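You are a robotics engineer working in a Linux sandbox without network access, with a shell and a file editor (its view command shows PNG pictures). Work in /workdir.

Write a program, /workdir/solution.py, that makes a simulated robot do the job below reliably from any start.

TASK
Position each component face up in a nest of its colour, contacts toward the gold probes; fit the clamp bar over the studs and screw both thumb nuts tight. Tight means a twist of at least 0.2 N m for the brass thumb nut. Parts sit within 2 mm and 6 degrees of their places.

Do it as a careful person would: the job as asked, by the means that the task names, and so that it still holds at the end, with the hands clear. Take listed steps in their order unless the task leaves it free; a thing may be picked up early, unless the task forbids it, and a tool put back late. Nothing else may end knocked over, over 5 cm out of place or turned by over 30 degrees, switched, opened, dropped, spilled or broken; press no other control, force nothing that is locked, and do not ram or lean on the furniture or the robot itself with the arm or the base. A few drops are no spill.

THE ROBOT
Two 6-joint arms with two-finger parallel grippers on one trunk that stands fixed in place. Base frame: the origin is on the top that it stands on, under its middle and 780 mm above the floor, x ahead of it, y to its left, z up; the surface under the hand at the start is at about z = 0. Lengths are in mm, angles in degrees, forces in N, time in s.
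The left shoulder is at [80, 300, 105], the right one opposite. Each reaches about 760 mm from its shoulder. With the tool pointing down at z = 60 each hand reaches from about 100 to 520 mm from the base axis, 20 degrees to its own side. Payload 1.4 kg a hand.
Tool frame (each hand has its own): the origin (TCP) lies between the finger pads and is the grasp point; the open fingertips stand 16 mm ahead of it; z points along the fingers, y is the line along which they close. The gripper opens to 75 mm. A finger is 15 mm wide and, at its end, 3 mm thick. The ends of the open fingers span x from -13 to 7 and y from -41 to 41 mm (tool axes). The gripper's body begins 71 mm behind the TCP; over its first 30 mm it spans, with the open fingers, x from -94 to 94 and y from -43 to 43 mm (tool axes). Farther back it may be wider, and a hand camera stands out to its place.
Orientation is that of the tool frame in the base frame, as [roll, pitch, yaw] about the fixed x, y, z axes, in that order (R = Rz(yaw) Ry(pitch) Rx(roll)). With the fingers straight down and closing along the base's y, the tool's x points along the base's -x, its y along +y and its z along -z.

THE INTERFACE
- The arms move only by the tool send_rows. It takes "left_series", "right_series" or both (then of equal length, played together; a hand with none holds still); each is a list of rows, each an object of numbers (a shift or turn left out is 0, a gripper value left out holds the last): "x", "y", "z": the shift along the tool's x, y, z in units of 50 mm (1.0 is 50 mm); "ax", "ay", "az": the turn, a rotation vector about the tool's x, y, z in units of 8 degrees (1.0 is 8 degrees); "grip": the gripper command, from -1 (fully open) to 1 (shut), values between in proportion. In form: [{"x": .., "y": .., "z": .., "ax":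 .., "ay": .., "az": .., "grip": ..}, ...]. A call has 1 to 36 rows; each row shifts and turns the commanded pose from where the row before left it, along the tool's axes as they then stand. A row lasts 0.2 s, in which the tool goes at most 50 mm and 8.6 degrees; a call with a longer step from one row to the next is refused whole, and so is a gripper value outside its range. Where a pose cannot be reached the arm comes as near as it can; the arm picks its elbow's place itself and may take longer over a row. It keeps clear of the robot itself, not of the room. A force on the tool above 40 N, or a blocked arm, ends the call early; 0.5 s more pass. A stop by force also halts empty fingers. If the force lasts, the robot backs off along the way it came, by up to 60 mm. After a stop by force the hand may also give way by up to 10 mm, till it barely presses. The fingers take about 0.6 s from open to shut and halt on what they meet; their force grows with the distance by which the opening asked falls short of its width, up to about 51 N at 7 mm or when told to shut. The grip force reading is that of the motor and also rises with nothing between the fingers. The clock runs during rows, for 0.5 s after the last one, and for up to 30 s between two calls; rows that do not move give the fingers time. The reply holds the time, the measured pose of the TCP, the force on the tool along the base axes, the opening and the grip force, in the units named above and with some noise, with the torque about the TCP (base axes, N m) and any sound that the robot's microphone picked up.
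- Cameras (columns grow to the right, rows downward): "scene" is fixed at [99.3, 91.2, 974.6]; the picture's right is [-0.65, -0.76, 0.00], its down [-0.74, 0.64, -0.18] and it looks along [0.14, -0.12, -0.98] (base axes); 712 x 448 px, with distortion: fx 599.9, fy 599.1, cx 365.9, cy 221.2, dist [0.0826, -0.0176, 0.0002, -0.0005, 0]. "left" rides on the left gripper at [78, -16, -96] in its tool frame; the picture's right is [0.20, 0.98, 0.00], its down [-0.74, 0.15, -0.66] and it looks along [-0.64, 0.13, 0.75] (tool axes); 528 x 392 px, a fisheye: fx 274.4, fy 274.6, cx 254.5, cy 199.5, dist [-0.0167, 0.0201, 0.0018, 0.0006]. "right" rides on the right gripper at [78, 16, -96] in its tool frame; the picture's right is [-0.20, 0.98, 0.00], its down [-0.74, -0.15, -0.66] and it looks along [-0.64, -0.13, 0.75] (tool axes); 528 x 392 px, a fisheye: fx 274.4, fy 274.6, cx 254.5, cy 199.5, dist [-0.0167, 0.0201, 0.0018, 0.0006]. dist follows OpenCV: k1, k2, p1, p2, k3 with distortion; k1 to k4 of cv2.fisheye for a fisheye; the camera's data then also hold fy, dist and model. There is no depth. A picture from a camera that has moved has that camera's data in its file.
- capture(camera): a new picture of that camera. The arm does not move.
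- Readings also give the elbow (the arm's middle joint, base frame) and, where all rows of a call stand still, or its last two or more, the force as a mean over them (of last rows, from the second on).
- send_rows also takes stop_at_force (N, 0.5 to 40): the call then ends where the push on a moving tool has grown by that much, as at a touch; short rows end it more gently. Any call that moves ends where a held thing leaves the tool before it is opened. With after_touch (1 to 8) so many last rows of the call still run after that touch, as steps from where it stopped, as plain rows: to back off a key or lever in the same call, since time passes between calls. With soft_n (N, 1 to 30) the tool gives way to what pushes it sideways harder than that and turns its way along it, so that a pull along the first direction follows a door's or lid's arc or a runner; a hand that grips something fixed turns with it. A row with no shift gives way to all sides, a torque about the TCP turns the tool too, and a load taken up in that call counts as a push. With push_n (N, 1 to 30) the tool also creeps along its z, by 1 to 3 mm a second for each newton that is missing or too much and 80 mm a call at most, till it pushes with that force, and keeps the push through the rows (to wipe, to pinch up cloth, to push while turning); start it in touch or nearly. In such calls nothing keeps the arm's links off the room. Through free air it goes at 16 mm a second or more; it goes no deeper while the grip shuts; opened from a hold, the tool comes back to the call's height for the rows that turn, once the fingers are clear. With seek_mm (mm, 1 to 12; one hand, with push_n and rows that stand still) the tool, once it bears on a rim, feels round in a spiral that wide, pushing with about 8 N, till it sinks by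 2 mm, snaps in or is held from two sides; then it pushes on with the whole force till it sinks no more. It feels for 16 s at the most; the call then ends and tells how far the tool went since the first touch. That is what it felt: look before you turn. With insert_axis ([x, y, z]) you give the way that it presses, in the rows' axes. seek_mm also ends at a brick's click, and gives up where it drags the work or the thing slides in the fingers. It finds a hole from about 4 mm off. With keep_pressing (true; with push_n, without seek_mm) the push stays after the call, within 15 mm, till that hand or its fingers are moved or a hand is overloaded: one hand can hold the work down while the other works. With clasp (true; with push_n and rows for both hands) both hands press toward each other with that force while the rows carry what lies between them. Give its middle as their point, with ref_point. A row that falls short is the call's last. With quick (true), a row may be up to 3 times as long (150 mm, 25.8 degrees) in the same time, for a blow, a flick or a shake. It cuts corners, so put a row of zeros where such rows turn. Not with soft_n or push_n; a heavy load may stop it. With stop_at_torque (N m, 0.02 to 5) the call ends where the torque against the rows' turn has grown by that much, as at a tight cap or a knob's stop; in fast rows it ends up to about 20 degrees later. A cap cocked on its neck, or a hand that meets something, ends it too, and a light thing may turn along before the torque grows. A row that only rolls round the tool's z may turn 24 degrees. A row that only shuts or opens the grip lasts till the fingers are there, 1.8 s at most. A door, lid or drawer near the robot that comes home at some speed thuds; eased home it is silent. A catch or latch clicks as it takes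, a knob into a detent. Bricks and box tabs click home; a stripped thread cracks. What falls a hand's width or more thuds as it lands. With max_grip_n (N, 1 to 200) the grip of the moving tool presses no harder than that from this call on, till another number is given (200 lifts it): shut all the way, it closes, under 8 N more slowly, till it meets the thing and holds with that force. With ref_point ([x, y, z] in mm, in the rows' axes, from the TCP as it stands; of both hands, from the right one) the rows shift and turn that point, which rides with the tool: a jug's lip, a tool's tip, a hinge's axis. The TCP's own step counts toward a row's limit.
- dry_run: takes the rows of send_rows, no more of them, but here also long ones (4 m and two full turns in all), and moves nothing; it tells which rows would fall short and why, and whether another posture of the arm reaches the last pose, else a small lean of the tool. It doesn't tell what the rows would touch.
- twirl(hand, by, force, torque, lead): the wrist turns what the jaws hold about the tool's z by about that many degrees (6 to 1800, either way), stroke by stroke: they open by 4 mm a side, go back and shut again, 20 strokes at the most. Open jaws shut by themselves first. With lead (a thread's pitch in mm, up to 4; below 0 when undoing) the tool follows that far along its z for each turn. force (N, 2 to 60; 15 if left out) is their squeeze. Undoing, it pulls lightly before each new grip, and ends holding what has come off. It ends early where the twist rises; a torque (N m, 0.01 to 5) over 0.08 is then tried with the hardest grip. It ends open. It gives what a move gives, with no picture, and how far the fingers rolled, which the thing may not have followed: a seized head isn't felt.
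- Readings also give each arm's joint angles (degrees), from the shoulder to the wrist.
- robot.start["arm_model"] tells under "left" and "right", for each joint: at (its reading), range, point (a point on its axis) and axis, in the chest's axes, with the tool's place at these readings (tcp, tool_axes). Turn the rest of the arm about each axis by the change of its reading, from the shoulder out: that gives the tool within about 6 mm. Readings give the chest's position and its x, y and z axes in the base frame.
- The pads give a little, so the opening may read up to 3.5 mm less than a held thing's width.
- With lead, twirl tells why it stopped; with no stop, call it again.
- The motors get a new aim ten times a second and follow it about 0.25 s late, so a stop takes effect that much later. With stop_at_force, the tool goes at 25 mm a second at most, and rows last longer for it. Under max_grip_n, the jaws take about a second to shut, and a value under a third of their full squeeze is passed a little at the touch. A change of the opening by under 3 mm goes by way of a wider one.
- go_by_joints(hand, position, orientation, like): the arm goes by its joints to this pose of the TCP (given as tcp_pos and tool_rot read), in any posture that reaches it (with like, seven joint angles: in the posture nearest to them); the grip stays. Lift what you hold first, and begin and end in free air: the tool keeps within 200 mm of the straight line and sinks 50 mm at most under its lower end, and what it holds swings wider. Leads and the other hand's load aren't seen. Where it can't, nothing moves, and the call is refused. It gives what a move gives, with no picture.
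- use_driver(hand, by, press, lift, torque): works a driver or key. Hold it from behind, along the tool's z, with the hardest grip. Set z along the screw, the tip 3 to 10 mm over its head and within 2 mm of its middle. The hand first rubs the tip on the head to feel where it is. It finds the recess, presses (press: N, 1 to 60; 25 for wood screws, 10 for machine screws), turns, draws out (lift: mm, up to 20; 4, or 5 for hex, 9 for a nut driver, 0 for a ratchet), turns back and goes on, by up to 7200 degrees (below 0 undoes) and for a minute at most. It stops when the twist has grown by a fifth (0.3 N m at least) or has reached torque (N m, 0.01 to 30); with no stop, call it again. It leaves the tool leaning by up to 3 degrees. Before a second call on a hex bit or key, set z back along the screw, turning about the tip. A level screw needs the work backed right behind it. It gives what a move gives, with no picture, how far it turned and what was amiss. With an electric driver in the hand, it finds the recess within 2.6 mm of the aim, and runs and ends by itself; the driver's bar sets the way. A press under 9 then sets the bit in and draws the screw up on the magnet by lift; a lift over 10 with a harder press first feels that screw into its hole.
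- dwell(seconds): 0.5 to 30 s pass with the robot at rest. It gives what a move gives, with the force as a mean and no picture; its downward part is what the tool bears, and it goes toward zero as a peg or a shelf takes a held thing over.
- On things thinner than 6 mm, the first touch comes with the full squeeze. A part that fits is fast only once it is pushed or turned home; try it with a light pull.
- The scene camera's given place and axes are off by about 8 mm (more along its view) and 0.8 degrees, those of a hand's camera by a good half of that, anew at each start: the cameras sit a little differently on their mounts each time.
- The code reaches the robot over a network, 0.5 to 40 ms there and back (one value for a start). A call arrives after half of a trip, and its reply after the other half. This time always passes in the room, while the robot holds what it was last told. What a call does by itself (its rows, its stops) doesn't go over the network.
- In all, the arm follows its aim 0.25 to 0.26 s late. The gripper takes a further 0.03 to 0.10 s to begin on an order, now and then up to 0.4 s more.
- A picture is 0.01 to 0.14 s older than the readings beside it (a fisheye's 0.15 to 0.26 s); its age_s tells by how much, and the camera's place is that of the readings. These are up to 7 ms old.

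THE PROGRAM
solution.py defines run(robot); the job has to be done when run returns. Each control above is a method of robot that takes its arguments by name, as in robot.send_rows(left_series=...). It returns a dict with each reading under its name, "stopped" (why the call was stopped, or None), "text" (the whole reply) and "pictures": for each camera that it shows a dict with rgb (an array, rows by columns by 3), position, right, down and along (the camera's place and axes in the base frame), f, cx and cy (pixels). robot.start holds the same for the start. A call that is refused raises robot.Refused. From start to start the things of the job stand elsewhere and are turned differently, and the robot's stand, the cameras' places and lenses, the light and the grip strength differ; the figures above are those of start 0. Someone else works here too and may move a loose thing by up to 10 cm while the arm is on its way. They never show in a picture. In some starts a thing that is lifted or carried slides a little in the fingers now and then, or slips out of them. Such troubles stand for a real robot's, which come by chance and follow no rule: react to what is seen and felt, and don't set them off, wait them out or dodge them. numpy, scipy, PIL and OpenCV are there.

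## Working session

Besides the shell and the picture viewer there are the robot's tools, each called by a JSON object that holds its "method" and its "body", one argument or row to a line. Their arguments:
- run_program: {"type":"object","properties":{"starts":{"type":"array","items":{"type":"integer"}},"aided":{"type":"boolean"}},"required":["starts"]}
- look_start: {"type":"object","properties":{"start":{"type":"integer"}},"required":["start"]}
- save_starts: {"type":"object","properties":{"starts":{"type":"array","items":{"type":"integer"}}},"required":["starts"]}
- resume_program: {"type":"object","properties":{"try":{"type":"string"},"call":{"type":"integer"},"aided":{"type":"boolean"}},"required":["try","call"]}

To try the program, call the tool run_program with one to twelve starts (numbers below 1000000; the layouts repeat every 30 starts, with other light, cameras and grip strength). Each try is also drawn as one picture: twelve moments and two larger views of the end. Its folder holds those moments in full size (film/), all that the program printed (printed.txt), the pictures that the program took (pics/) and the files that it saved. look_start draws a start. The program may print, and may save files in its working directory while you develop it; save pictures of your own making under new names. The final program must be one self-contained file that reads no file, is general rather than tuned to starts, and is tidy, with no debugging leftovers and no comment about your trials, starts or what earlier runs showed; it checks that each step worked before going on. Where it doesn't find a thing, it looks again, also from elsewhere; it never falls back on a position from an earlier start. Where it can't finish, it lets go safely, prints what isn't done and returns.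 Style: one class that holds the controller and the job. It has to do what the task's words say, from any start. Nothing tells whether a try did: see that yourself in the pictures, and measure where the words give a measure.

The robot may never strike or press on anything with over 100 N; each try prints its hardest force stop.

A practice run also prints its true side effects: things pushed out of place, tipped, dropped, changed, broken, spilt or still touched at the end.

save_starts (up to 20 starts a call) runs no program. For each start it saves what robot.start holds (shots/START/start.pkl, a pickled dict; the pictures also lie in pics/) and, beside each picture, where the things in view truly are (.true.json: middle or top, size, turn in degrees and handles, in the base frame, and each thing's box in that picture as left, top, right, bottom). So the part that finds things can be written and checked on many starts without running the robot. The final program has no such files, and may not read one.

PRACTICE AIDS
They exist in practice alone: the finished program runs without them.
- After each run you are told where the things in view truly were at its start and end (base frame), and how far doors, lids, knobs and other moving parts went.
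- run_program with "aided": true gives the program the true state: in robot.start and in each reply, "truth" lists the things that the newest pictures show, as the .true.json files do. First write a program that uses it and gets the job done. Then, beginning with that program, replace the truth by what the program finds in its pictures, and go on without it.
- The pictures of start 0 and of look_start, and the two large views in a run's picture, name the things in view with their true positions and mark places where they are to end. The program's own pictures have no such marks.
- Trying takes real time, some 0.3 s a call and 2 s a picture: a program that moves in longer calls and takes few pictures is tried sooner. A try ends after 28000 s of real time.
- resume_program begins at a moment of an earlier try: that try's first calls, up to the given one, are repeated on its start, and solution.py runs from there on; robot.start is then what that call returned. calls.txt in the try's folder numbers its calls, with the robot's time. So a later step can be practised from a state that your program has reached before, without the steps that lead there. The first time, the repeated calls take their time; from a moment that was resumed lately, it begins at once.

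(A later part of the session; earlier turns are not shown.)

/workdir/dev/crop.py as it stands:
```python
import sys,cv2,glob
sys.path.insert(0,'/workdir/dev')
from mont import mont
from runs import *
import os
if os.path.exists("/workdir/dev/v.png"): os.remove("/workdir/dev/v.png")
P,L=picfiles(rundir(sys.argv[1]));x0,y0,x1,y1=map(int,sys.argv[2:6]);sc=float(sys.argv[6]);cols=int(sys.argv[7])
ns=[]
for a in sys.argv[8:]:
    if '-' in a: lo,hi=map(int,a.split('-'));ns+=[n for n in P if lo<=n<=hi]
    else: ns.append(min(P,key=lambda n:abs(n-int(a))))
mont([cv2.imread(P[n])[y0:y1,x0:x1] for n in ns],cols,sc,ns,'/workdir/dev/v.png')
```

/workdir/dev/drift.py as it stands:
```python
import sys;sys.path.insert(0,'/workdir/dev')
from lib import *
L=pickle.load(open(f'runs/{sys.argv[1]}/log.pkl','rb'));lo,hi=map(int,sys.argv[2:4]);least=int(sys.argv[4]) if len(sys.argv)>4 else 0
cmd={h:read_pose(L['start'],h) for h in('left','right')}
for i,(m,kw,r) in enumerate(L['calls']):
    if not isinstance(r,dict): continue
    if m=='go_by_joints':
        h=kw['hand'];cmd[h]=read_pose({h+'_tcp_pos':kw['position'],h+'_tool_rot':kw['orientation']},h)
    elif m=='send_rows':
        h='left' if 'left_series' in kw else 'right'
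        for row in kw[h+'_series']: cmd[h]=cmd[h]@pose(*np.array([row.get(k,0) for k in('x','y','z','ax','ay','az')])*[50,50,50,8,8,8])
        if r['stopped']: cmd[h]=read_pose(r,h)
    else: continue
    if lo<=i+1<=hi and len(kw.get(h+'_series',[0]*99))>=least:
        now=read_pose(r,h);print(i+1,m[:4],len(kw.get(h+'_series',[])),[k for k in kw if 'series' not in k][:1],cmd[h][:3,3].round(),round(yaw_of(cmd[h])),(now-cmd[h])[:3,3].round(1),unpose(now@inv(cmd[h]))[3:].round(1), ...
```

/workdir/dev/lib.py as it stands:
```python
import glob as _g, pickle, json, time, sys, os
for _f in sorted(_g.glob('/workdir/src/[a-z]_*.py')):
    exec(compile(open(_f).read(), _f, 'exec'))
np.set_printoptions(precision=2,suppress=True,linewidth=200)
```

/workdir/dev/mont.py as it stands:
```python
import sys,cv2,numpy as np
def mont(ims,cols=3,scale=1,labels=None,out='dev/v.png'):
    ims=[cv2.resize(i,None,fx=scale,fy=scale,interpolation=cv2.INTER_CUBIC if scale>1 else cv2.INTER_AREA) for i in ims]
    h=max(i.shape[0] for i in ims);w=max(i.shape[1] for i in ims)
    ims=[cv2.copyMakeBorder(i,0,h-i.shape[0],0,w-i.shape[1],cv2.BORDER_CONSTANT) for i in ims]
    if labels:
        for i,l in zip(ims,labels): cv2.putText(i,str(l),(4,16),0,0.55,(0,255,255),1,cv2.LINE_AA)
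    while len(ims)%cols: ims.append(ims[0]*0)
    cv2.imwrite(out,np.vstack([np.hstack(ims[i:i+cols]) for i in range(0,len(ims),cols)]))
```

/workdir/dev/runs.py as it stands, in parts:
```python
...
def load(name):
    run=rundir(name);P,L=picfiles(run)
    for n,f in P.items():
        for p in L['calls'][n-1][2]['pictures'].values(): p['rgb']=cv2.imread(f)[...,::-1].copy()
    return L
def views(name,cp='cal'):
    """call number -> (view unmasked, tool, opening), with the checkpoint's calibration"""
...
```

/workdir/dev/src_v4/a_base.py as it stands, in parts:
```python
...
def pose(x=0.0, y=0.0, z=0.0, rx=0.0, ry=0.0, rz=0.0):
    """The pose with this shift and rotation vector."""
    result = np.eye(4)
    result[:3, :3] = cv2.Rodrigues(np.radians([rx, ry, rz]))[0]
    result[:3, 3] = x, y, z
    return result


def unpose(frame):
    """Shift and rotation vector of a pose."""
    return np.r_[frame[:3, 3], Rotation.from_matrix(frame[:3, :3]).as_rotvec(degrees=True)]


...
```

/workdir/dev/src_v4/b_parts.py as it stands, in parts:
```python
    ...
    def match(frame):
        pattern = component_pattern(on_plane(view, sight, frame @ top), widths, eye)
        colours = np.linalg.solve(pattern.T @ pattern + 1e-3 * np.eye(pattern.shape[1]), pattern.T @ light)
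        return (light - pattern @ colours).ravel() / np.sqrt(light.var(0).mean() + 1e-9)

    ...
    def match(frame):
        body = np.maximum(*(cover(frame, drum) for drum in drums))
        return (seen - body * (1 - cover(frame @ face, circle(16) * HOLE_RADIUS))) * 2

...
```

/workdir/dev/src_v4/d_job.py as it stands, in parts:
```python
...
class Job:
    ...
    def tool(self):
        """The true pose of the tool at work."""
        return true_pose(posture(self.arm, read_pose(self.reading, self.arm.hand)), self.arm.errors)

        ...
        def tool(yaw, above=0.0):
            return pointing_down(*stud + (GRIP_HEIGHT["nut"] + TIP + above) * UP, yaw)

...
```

View /workdir/dev/v.png

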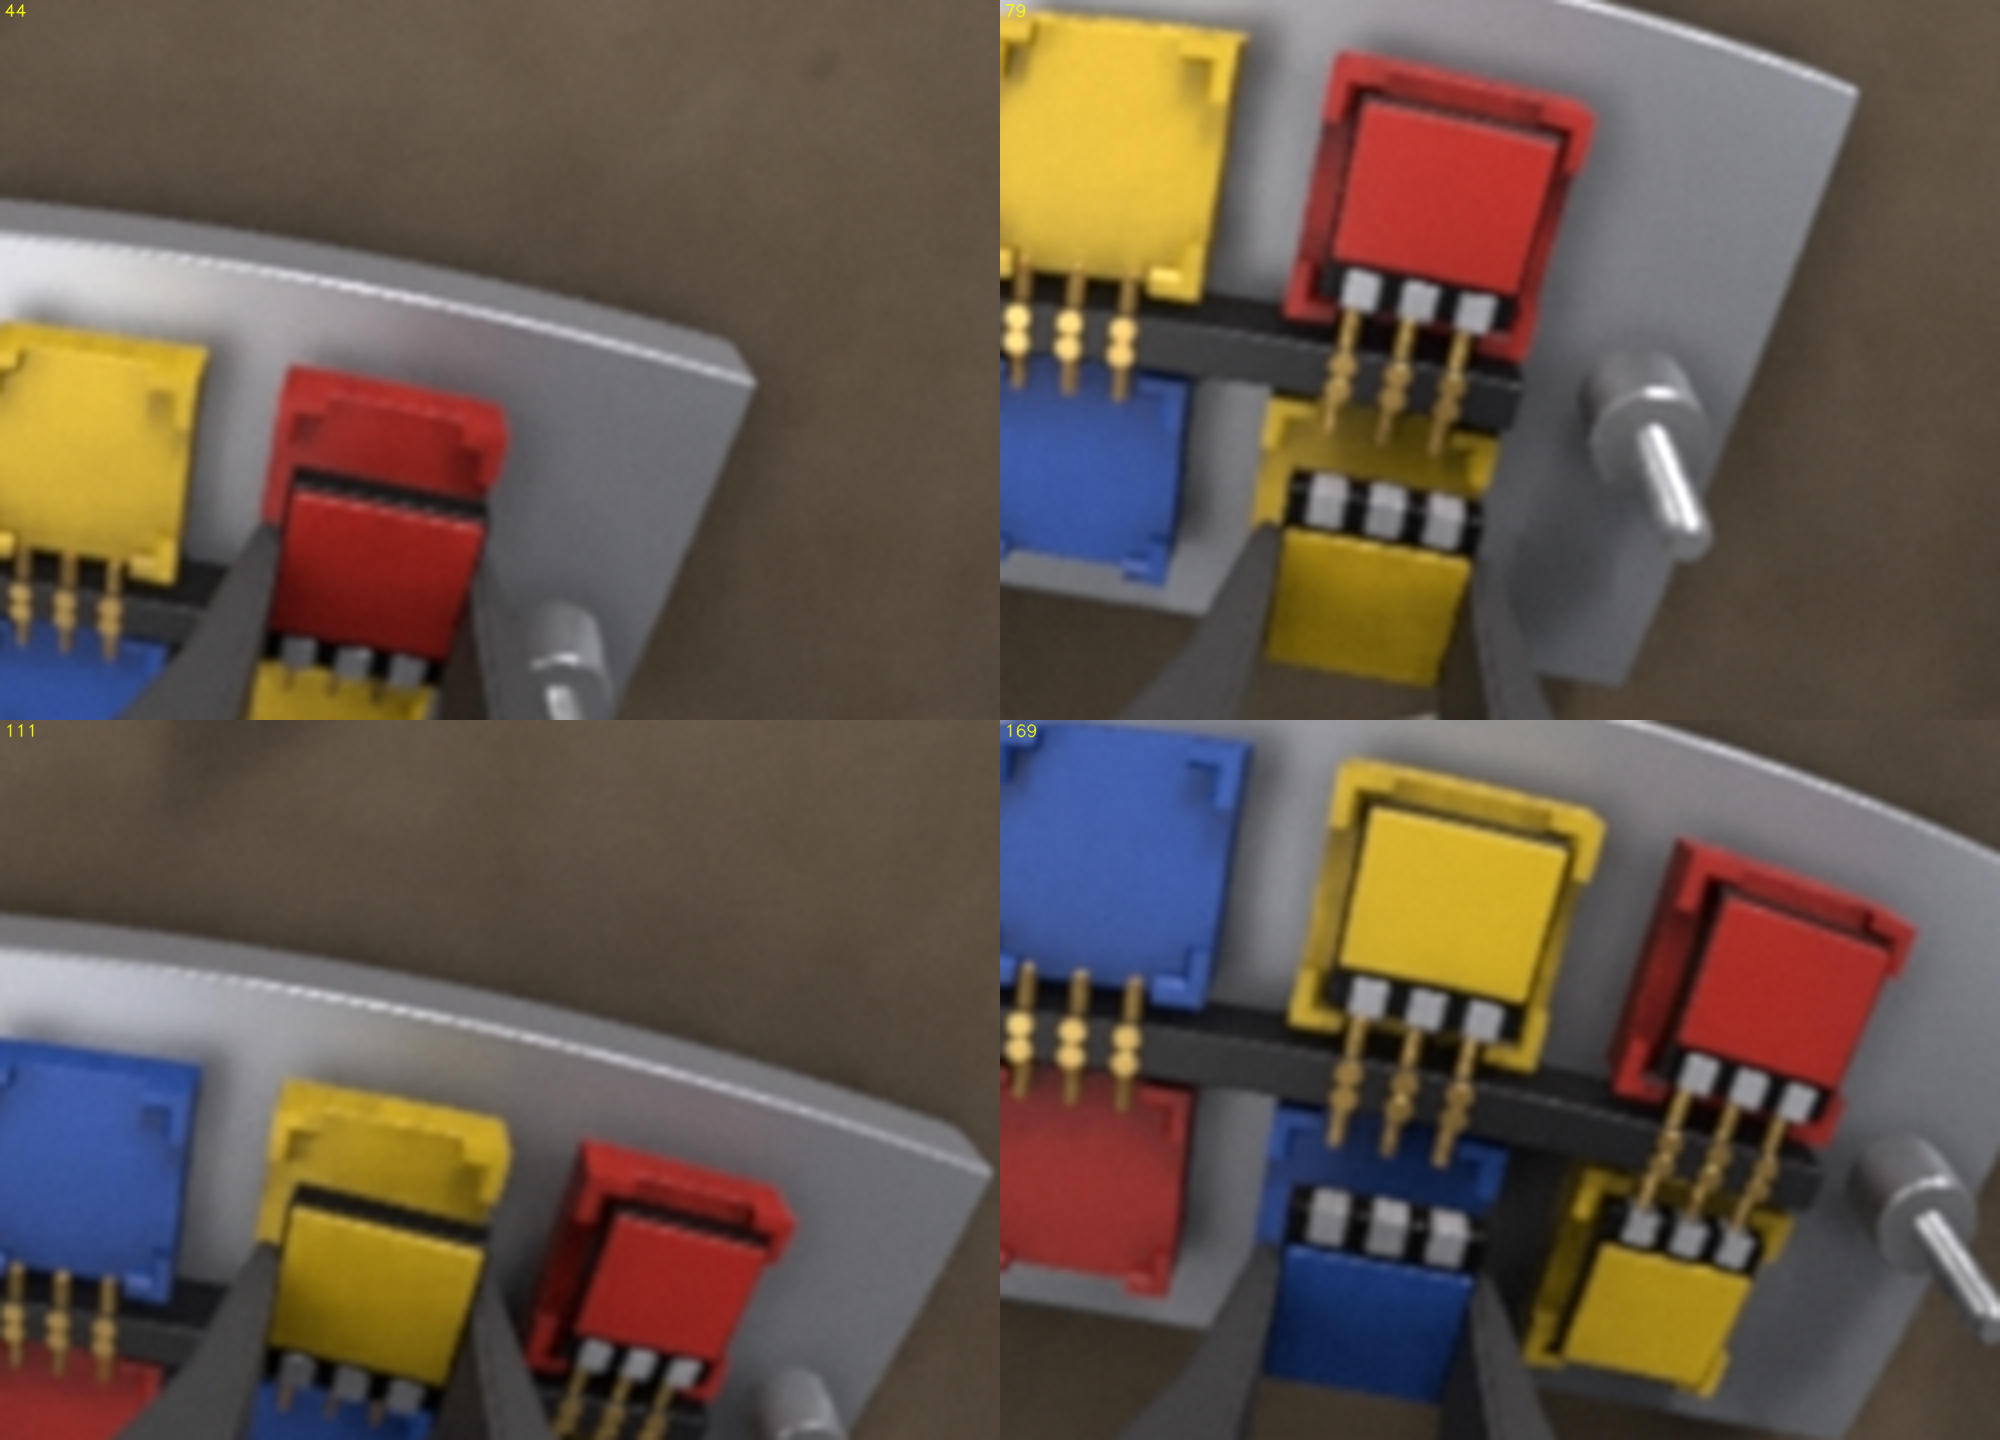

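```bash
cd /workdir/dev; nproc; python3 - <<'EOF'
import pickle
L=pickle.load(open('/workdir/runs/023_start15/log.pkl','rb'))
for n in (391,394,401,404,414,424,434,477,487,491):
    r=L['calls'][n-1][2];t=r.get('truth')
    if n==391: print(type(t), t if t is None else str(t)[:600])
    if t:
        for k,v in (t.items() if isinstance(t,dict) else enumerate(t)):
            if 'red' in str(k)+str(v) and 'comp' in str(k)+str(v): print(n,k,str(v)[:200])
EOF
```

```text
2
<class 'list'> [{'name': 'test fixture', 'centre': [285.0, -18.0, 28.0], 'size': [184.0, 104.0, 57.0], 'yaw': -90.0, 'tilt': 0, 'foot_top_z': [0.0, 57.0]}, {'name': 'red component', 'centre': [307.0, -59.0, 31.0], 'size': [24.0, 26.0, 6.0], 'yaw': -90.0, 'tilt': 0, 'foot_top_z': [28.0, 35.0]}, {'name': 'blue component', 'centre': [308.0, 24.0, 29.0], 'size': [24.0, 26.0, 6.0], 'yaw': -90.0, 'tilt': 0, 'foot_top_z': [26.0, 33.0]}, {'name': 'yellow component', 'centre': [263.0, -60.0, 29.0], 'size': [24.0, 26.0, 6.0], 'yaw': 90.0, 'tilt': 0, 'foot_top_z': [26.0, 33.0]}, {'name': 'blue component', 'centre': [26
391 1 {'name': 'red component', 'centre': [307.0, -59.0, 31.0], 'size': [24.0, 26.0, 6.0], 'yaw': -90.0, 'tilt': 0, 'foot_top_z': [28.0, 35.0]}
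391 6 {'name': 'red component', 'centre': [260.0, 24.0, 31.0], 'size': [24.0, 26.0, 6.0], 'yaw': 91.0, 'tilt': 7, 'foot_top_z': [26.0, 36.0]}
394 1 {'name': 'red component', 'centre': [314.0, -61.0, 32.0], 'size': [24.0, 26.0, 6.0], 'yaw': -90.0, 'tilt': 0, 'foot_top_z': [29.0, 36.0]}
394 6 {'name': 'red component', 'centre': [260.0, 24.0, 31.0], 'size': [24.0, 26.0, 6.0], 'yaw': 91.0, 'tilt': 7, 'foot_top_z': [26.0, 36.0]}
401 1 {'name': 'red component', 'centre': [306.0, -61.0, 32.0], 'size': [24.0, 26.0, 6.0], 'yaw': -90.0, 'tilt': 0, 'foot_top_z': [29.0, 36.0]}
401 6 {'name': 'red component', 'centre': [260.0, 24.0, 31.0], 'size': [24.0, 26.0, 6.0], 'yaw': 91.0, 'tilt': 7, 'foot_top_z': [26.0, 36.0]}
404 1 {'name': 'red component', 'centre': [309.0, -63.0, 33.0], 'size': [24.0, 26.0, 6.0], 'yaw': -90.0, 'tilt': 0, 'foot_top_z': [29.0, 36.0]}
404 6 {'name': 'red component', 'centre': [260.0, 24.0, 31.0], 'size': [24.0, 26.0, 6.0], 'yaw': 91.0, 'tilt': 7, 'foot_top_z': [26.0, 36.0]}
414 1 {'name': 'red component', 'centre': [309.0, -61.0, 32.0], 'size': [24.0, 26.0, 6.0], 'yaw': -91.0, 'tilt': 9, 'foot_top_z': [26.0, 38.0]}
414 6 {'name': 'red component', 'centre': [260.0, 24.0, 31.0], 'size': [24.0, 26.0, 6.0], 'yaw': 91.0, 'tilt': 7, 'foot_top_z': [26.0, 36.0]}
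424 1 {'name': 'red component', 'centre': [312.0, -62.0, 32.0], 'size': [24.0, 26.0, 6.0], 'yaw': -90.0, 'tilt': 9, 'foot_top_z': [27.0, 37.0]}
424 6 {'name': 'red component', 'centre': [260.0, 24.0, 31.0], 'size': [24.0, 26.0, 6.0], 'yaw': 91.0, 'tilt': 7, 'foot_top_z': [26.0, 36.0]}
434 1 {'name': 'red component', 'centre': [309.0, -61.0, 32.0], 'size': [24.0, 26.0, 6.0], 'yaw': -90.0, 'tilt': 9, 'foot_top_z': [26.0, 38.0]}
434 6 {'name': 'red component', 'centre': [260.0, 24.0, 31.0], 'size': [24.0, 26.0, 6.0], 'yaw': 91.0, 'tilt': 7, 'foot_top_z': [26.0, 36.0]}
477 1 {'name': 'red component', 'centre': [311.0, -59.0, 32.0], 'size': [24.0, 26.0, 6.0], 'yaw': -90.0, 'tilt': 1, 'foot_top_z': [29.0, 36.0]}
477 6 {'name': 'red component', 'centre': [260.0, 24.0, 31.0], 'size': [24.0, 26.0, 6.0], 'yaw': 91.0, 'tilt': 7, 'foot_top_z': [26.0, 36.0]}
487 1 {'name': 'red component', 'centre': [309.0, -62.0, 32.0], 'size': [24.0, 26.0, 6.0], 'yaw': -91.0, 'tilt': 1, 'foot_top_z': [29.0, 36.0]}
487 6 {'name': 'red component', 'centre': [260.0, 24.0, 31.0], 'size': [24.0, 26.0, 6.0], 'yaw': 91.0, 'tilt': 7, 'foot_top_z': [26.0, 36.0]}
491 1 {'name': 'red component', 'centre': [308.0, -62.0, 31.0], 'size': [24.0, 26.0, 6.0], 'yaw': -88.0, 'tilt': 8, 'foot_top_z': [26.0, 36.0]}
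491 6 {'name': 'red component', 'centre': [260.0, 24.0, 31.0], 'size': [24.0, 26.0, 6.0], 'yaw': 91.0, 'tilt': 7, 'foot_top_z': [26.0, 36.0]}
```

```bash
cd /workdir/dev; cat > t11.py <<'EOF'
import glob,re,pickle,os,numpy as np
num=lambda s:np.array([float(x) for x in s.split()])
for d in sorted(glob.glob('/workdir/runs/02[23]*')):
    L=pickle.load(open(d+'/log.pkl','rb'));kind=None;out=[]
    for l in open(d+'/out.txt'):
        if 'FIT' in l: kind=l.split('FIT ')[1].strip()
        m=re.match(r'\[(\d+) \d+\] +in hand \[(.*?)\] (\[(.*?)\])? ?(.*)',l)
        if m:
            s=num(m[4] or m[2]);n=int(m[1])
            if np.linalg.norm(s[:3])>1.8 or abs(s[4])>4:
                r=L['calls'][n-1][2];T=[t for t in r.get('truth',[]) if kind in t['name'] and t['centre'][2]>31.5]
                out.append('%d %s %s t%.0f q%s true%s'%(n,kind[:6],s[:3].round(1),s[4],m[5].split()[-2],[t['tilt'] for t in T]))
    print(os.path.basename(d),' | '.join(out[:9]))
EOF
python3 t11.py; grep -h "check .* component" ../runs/023_start15/out.txt | cut -c1-100
```

```text
022_start3 40 red co [-2.2 -0.4  1.4] t7 q0.912 true[1] | 42 red co [ 0.6 -0.   1.8] t-8 q0.931 true[7] | 160 blue c [-2.5 -0.4  3.6] t0 q0.938 true[0] | 396 clamp  [-1.5  0.1  1.4] t-1 q0.76 true[1] | 440 thumb  [-2.1 -0.4  3.4] t0 q0.98 true[1] | 572 thumb  [-8.  0. -2.] t-10 q0.0 true[0, 0]
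022_start4 132 blue c [ 3.1 -0.6  2.5] t2 q0.904 true[3] | 134 blue c [-2.6  0.6 -3.6] t3 q0.884 true[2]
022_start6 
023_start0 
023_start10 526 thumb  [-1.1 -0.2  1.5] t-0 q0.92 true[1]
023_start15 315 red co [-2.1 -0.1 -1.2] t13 q0.878 true[0] | 404 red co [-1.6 -0.3 -0.6] t9 q0.866 true[0] | 487 red co [-2.1 -0.4 -1.7] t15 q0.872 true[1] | 841 thumb  [-1.7 -0.2  3.3] t1 q0.964 true[1, 0]
023_start18 
023_start2 77 yellow [-1.8  0.1 -0. ] t-0 q0.902 true[1] | 198 blue c [ 1.8 -0.1 -0.1] t0 q0.938 true[4] | 231 red co [-1.8 -0.3  0.6] t0 q0.976 true[1] | 312 thumb  [-0.8  0.  -0.1] t5 q0.923 true[1]
023_start7 
[55 69]   check red component [ 1.24 -0.47 -0.84 -0.57 -5.01  0.99] 0.92
[58 73]   check red component [ 1.96 -0.09  0.61 -3.66 -3.97  2.13] 0.89
[146 190]   check yellow component [ 0.4  -0.4  -0.28  0.15 -2.08  0.18] 0.91
[200 257]   check yellow component [ 0.35  0.31  0.47  1.12 -0.57 -0.66] 0.94
[232 290]   check blue component [ 0.75 -0.14  0.61  0.18 -0.51 -0.89] 0.93
[288 360]   check blue component [ 0.03 -0.16 -0.44  0.68 -1.31  0.67] 0.87
[491 682]   check red component [ 0.44 -1.61  0.59 -4.96 -1.69  1.98] 0.91
[494 686]   check red component [ 0.08 -1.6   1.13 -5.34 -0.73  1.59] 0.96
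[496 689]   check red component [-1.06 -1.6   2.73 -5.87 -0.24  1.98] 0.89
[584 802]   check red component [-0.08 -0.16 -0.16  1.13 -1.48 -0.14] 0.92
[587 806]   check red component [ 1.19  0.16 -0.97 -1.59 -5.05  0.68] 0.93
[589 808]   check red component [ 1.77 -0.48  1.48 -2.62 -5.62  1.09] 0.92
[591 811]   check red component [ 1.1   0.14 -0.55  0.73 -6.41  0.02] 0.93
[649 881]   check red component [-0.49  0.06 -1.03 -1.54  0.44 -0.55] 0.92
[653 886]   check red component [-0.39  0.09 -0.7  -3.67  0.75  0.46] 0.93
[653 886]   check yellow component [ 0.33 -0.09 -0.18  0.41 -1.72  0.72] 0.95
[653 886]   check yellow component [-0.  0.  0.  0.  0. -0.] 0.0
[655 888]   check yellow component [-0.22  0.05 -0.51 -0.71 -0.55 -0.01] 0.93
[655 888]   check blue component [ 0.11 -0.44  0.07 -1.61  0.59  0.17] 0.95
[655 888]   check blue component [-0.75  0.03  0.74 -0.01 -0.35  0.46] 0.89
[655 888]   check red component [-0.34 -0.05 -0.05 -1.07 -1.15 -0.15] 0.93
```

```bash
cd /workdir; W=260 dev/lg 023_start10 156 178 'cand\|lookout\|guesses\|fixture'; W=260 dev/lg 023_start10 263 320 'cand\|lookout\|guesses\|fixture\|settle'; python3 dev/crop.py 023_start10 0 0 712 448 0.9 3 164 171 180 272 280 289
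```

```text
[156 148]   check yellow component [ 0.3   0.37  0.37  0.2  -0.04 -0.31] 0.95
[156 148] CHECKPOINT s156
[156 148] FIT yellow component
[160 157] scene [171.18 133.27   0.     0.     0.    98.06]
[160 157] bins [(array([235., 512.], dtype=float32), array([381., 598.], dtype=float32)), (array([229., 641.], dtype=float32), array([385., 727.], dtype=float32))]
[165 159]   plan [('l', 180, 0, 0, 0, 37, 0.09, (7, 0.25), 12, 29), ('l', 180, -15, 0, 0, 43, 0.12, (21, 0.33), None, -3), ('l', 180, -23, 0, 0, 36, 0.11, (30, 0.38), None, -4), ('l', 270, 0, 0, 0, 38, 0.17, (26, 0.71), None, -5)]
[166 159]   chosen ('l', 180, 0, 0, 0, 37, 0.09, (7, 0.25), 12, 29)
[168 161]   pick 20.0 [ 165.38  522.96   -1.72    1.71    0.77 -133.67] 0.97 [ -2.58  -0.49 -74.19  -0.08   1.28  -0.2 ]
[170 163]   pick 6.0 [ 164.09  521.39   -0.3     0.5     1.6  -133.12] 0.97 [ -2.08   1.49 -18.53   1.05   0.98   0.85]
[172 164]   pick 0.0 [ 164.41  521.22   -0.7     0.16    1.09 -133.36] 0.98 [ -1.84   1.07 -11.48   0.66   0.19   0.4 ]
[173 165]    settle [-1.84  0.03 -9.66  0.21 -0.85  0.08]
[174 166]    settle [-1.88 -0.04 -9.07  0.09 -1.03 -0.12]
[175 167]    settle [-1.81  0.02 -9.07  0.09 -1.03 -0.22]
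[176 168] TROUBLE seating a yellow component something is in the way of the hand
[177 170]    SYNC [-1.69  0.98 -2.47 -0.41 -0.55  0.08]
[263 259]   check yellow component [-0.15  0.08 -0.2   0.7  -0.66  1.18] 0.89
[263 259] CHECKPOINT s263
[263 259] FIT blue component
[267 267] scene [171.21 133.21   0.     0.     0.    97.72]
[267 267] bins [(array([237., 515.], dtype=float32), array([383., 599.], dtype=float32)), (array([228., 640.], dtype=float32), array([385., 727.], dtype=float32))]
[274 270]   plan [('l', 0, 0, 0, 0, 36, 0.56, (5, 0.29), 20, -42), ('l', 0, -15, 0, 0, 47, 0.41, (18, 0.33), None, -50), ('l', 270, -15, 0, 0, 46, 0.5, (6, 0.49), None, -63), ('l', 270, 0, 0, 0, 37, 0.56, (8, 0.56), None, -67)]
[275 270]   chosen ('l', 0, 0, 0, 0, 36, 0.56, (5, 0.29), 20, -42)
[277 273]   pick 20.0 [261.98 476.95   1.2    3.9   -1.65  82.13] 0.93 [ -1.59   0.03 -73.48  -1.54   0.42  -0.6 ]
[279 275]   pick 6.0 [261.76 475.39   1.     1.66  -1.49  81.83] 0.92 [ -2.49  -0.32 -37.22   0.25   1.56  -0.53]
[281 276]   pick 0.0 [260.09 474.2   -1.74   1.84  -1.12  81.74] 0.92 [ -2.6   -0.15 -36.57   1.24   0.95  -0.3 ]
[285 280] TROUBLE seating a blue component something is in the way of the hand
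[286 282]    SYNC [-1.42  0.73 -2.78  0.3  -0.63 -0.17]
[290 286] scene [171.58 133.56   0.     0.     0.    97.37]
[290 286] bins [(array([237., 515.], dtype=float32), array([383., 599.], dtype=float32)), (array([228., 640.], dtype=float32), array([385., 727.], dtype=float32))]
[290 286] FIT blue component
[297 289]   plan [('l', 0, -23, 0, 0, 41, 0.38, (17, 0.33), None, -44), ('l', 0, -15, 0, 0, 47, 0.41, (12, 0.25), None, -47), ('l', 270, 0, 0, 0, 36, 0.67, (3, 0.44), None, -80), ('l', 0, 0, 0, 0, 36, 0.76, (-1, 0.2), 20, -88)]
[298 289]   chosen ('l', 0, -23, 0, 0, 41, 0.38, (17, 0.33), None, -44)
[300 292]   pick 20.0 [262.05 473.7    2.15   0.61  -1.19  81.84] 0.93 [-30.1   -0.94 -65.32  -0.48   1.67  -0.78]
[302 294]   pick 6.0 [260.26 472.77   1.35   0.2    0.09  82.56] 0.81 [ -2.55  -0.64 -22.38   0.69  -0.4    0.26]
[302 294] TROUBLE seating a blue component it is no longer where it was seen
[306 299] scene [171.52 133.43   0.     0.     0.    97.43]
[306 299] bins [(array([237., 514.], dtype=float32), array([383., 599.], dtype=float32)), (array([228., 638.], dtype=float32), array([385., 727.], dtype=float32))]
[306 299] FIT blue component
[313 302]   plan [('l', 0, -15, 0, 0, 44, 0.46, (12, 0.28), None, -75), ('l', 270, 0, 0, 0, 40, 0.6, (4, 0.5), None, -75), ('l', 0, 0, 0, 0, 39, 0.72, (1, 0.24), 20, -84), ('l', 270, -15, 0, 0, 45, 0.66, (2, 0.43), None, -88)]
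[314 302]   chosen ('l', 0, -15, 0, 0, 44, 0.46, (12, 0.28), None, -75)
[314 302]    SYNC [-2.02 -1.45  1.5  -0.02  0.4   0.15]
[317 306]   pick 20.0 [261.67 475.54   0.16   3.16  -1.66  82.5 ] 0.89 [-22.23  -0.11 -70.75  -0.19  -1.26  -0.49]
[319 308]   pick 6.0 [260.91 474.63   1.12   2.13  -0.97  81.9 ] 0.91 [ -3.31  -1.77 -20.77   0.64   1.41  -0.62]
```

View /workdir/dev/v.png

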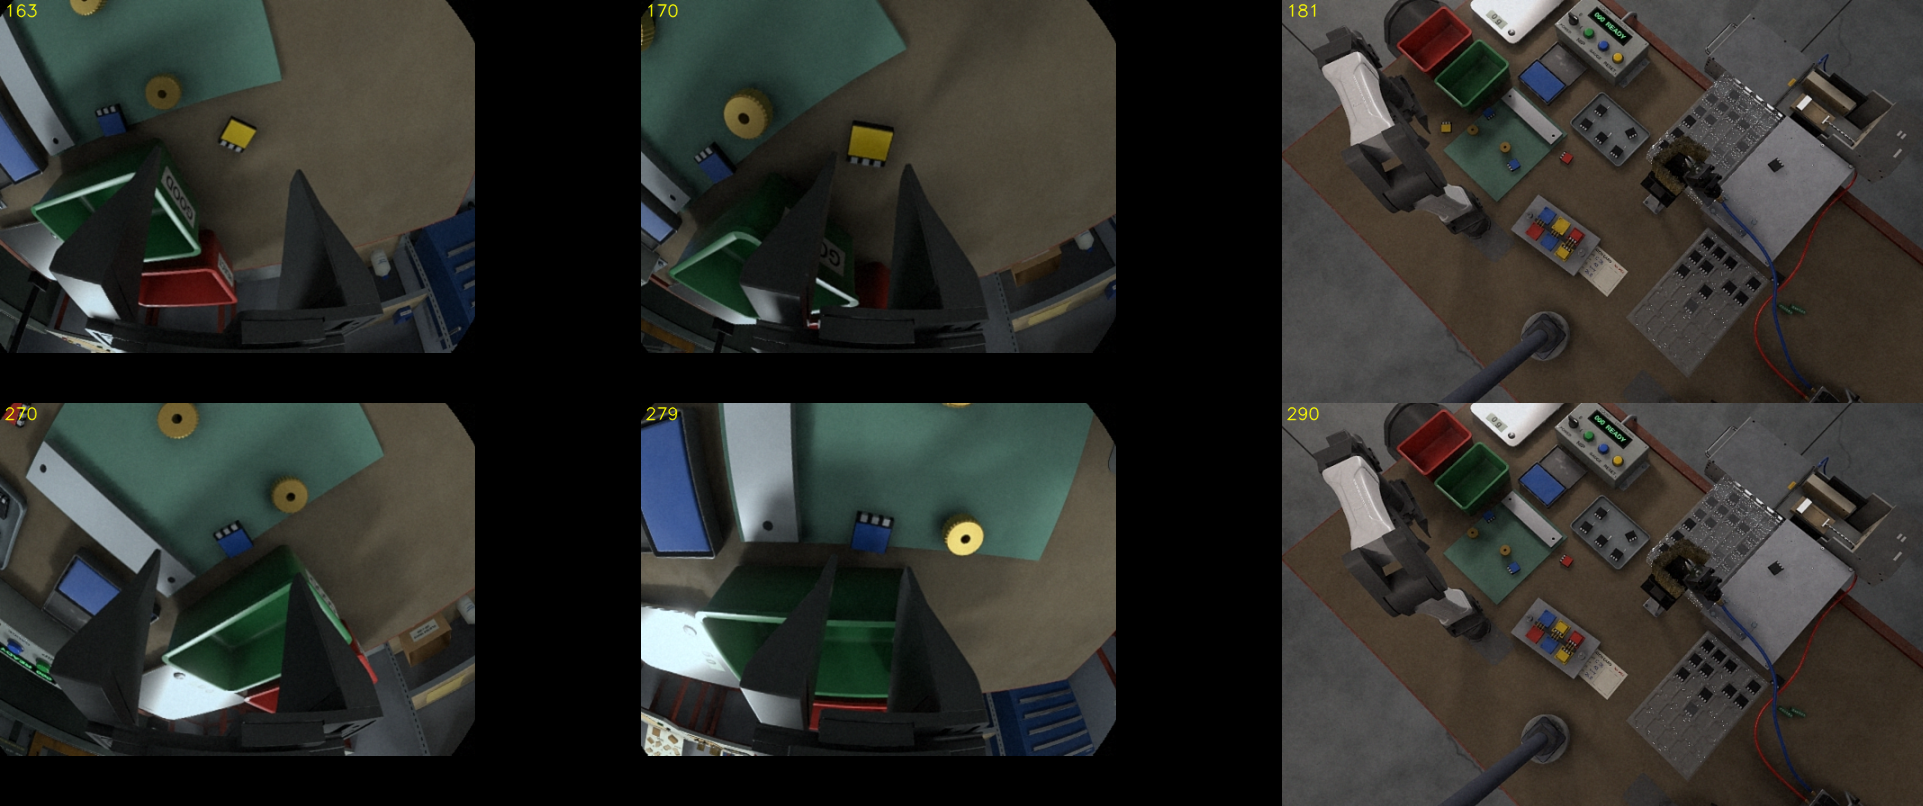

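```bash
cd /workdir/dev; cat > t12.py <<'EOF'
from lib import *
import runs,glob
for s in range(20):
    T=json.load(open(glob.glob(f'/workdir/shots/{s}/pics/*scene*.true.json')[0]))
    T=T if isinstance(T,list) else T.get('things',T)
    print(s,[(t['size'],t['foot_top_z'][1]) for t in T if 'bin' in t['name']][:2],end='; ')
print()
j,V=runs.views('023_start10','s156')
for n in (172,281):
    v=V[n];T=[t for t in v.reading['truth'] if 'bin' in t['name'] or ('comp' in t['name'] and t['centre'][1]>440)]
    print(n,unpose(v.tool@pose(ry=180)),v.width,[(t['name'],t['centre'],t['yaw']) for t in T],v.reading['left_ft_force'],v.reading['left_ft_torque'])
EOF
python3 t12.py
```

```text
0 [([100.0, 150.0, 60.0], 60.0)]; 1 []; 2 []; 3 []; 4 [([100.0, 150.0, 60.0], 60.0)]; 5 []; 6 []; 7 [([100.0, 150.0, 60.0], 60.0)]; 8 [([100.0, 150.0, 60.0], 60.0)]; 9 [([100.0, 150.0, 60.0], 60.0)]; 10 []; 11 [([100.0, 150.0, 60.0], 60.0)]; 12 []; 13 []; 14 []; 15 []; 16 []; 17 [([100.0, 150.0, 60.0], 60.0)]; 18 []; 19 []; 
172 [165.69 523.61  27.32   0.18  -0.21  46.23] 37.0 [('blue component', [273.0, 481.0, 7.0], -8.0), ('yellow component', [176.0, 530.0, 3.0], 137.0), ('good bin', [310.0, 560.0, 30.0], -88.0), ('reject bin', [310.0, 690.0, 30.0], -90.0)] [0.0, 0.7, 4.8] [-0.01, -0.37, 0.02]
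281 [261.05 475.93  51.42   0.13  -1.23  82.03] 36.7 [('blue component', [273.0, 481.0, 7.0], -8.0), ('good bin', [311.0, 560.0, 30.0], -88.0), ('reject bin', [310.0, 690.0, 30.0], -90.0)] [0.3, -0.9, 27.1] [0.41, 0.68, 0.1]
```

```bash
cd /workdir; python3 dev/drift.py 023_start10 167 177; python3 dev/drift.py 023_start10 276 286; python3 dev/crop.py 023_start10 0 0 528 392 1.7 2 172 193
```

```text
167 send 3 [] [164. 558.  92.] -136 [-0.1 -0.2  0.6] [ 0.2 -0.1  0.5] [-1.9, -3.6, -1.3] 54.8
169 send 4 [] [164. 559.  38.] -136 [-0.9  0.2  0.6] [ 0.1 -0.   0.2] [-0.3, 2.3, -0.3] 37.0
171 send 2 [] [163. 557.  25.] -135 [0.1 1.6 5.9] [ 0.4 -0.1 -0.5] [0.0, 0.7, 4.8] 37.0
173 send 2 [] [163. 556.  13.] -135 [ 1.3  2.9 16. ] [ 0.9 -0.8 -0.6] [-0.8, 1.2, 12.2] 36.7
174 send 2 [] [162. 555.   9.] -135 [ 2.4  4.2 20. ] [ 1.4 -1.4 -0.5] [-2.5, -1.4, 13.7] 36.7
175 send 2 [] [160. 553.   8.] -135 [ 3.6  5.9 20.2] [ 1.9 -2.  -0.3] [-1.6, -0.1, 13.9] 36.7
176 send 2 [] [160. 552.   8.] -135 [ 3.9  6.6 20.1] [ 2.  -2.2 -0.2] [-3.3, -1.8, 13.2] 36.7
177 send 6 [] [163. 557.  93.] -135 [-0.4 -1.7 -2.6] [-0.7  0.1  0.1] [0.6, -1.3, -1.2] 37.0
276 send 7 [] [267. 501.  96.] -99 [-0.1 -0.6  0.1] [ 0.  -0.1 -0.3] [2.6, 2.0, 1.5] 38.6
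278 send 4 [] [264. 507.  41.] -100 [ 0.3 -1.9 17.6] [ 0.5 -0.2  0. ] [1.6, 0.0, 12.3] 36.7
280 send 3 [] [263. 506.  17.] -100 [-0.4 -1.7 38.8] [ 1.4 -1.1  0.2] [0.3, -0.9, 27.1] 36.7
282 send 2 [] [261. 502.   7.] -100 [ 1.4  1.2 44.4] [ 1.9 -1.5  0.3] [-0.1, -1.4, 29.4] 36.7
283 send 2 [] [259. 500.   7.] -101 [ 2.6  3.3 44.2] [ 2.5 -2.1  0.2] [-0.4, -1.3, 28.8] 36.7
284 send 2 [] [258. 498.   7.] -100 [ 4.2  3.7 43.6] [ 2.8 -2.4  0.3] [-0.9, -1.7, 27.9] 36.7
285 send 2 [] [256. 499.   7.] -101 [ 5.3  3.7 43.6] [ 2.7 -2.6  0.4] [0.4, -2.1, 28.6] 36.7
286 send 6 [] [261. 501.  93.] -100 [ 0.6 -1.3 -2.9] [-0.6  0.4 -0.2] [-0.6, -0.1, -1.0] 36.7
```

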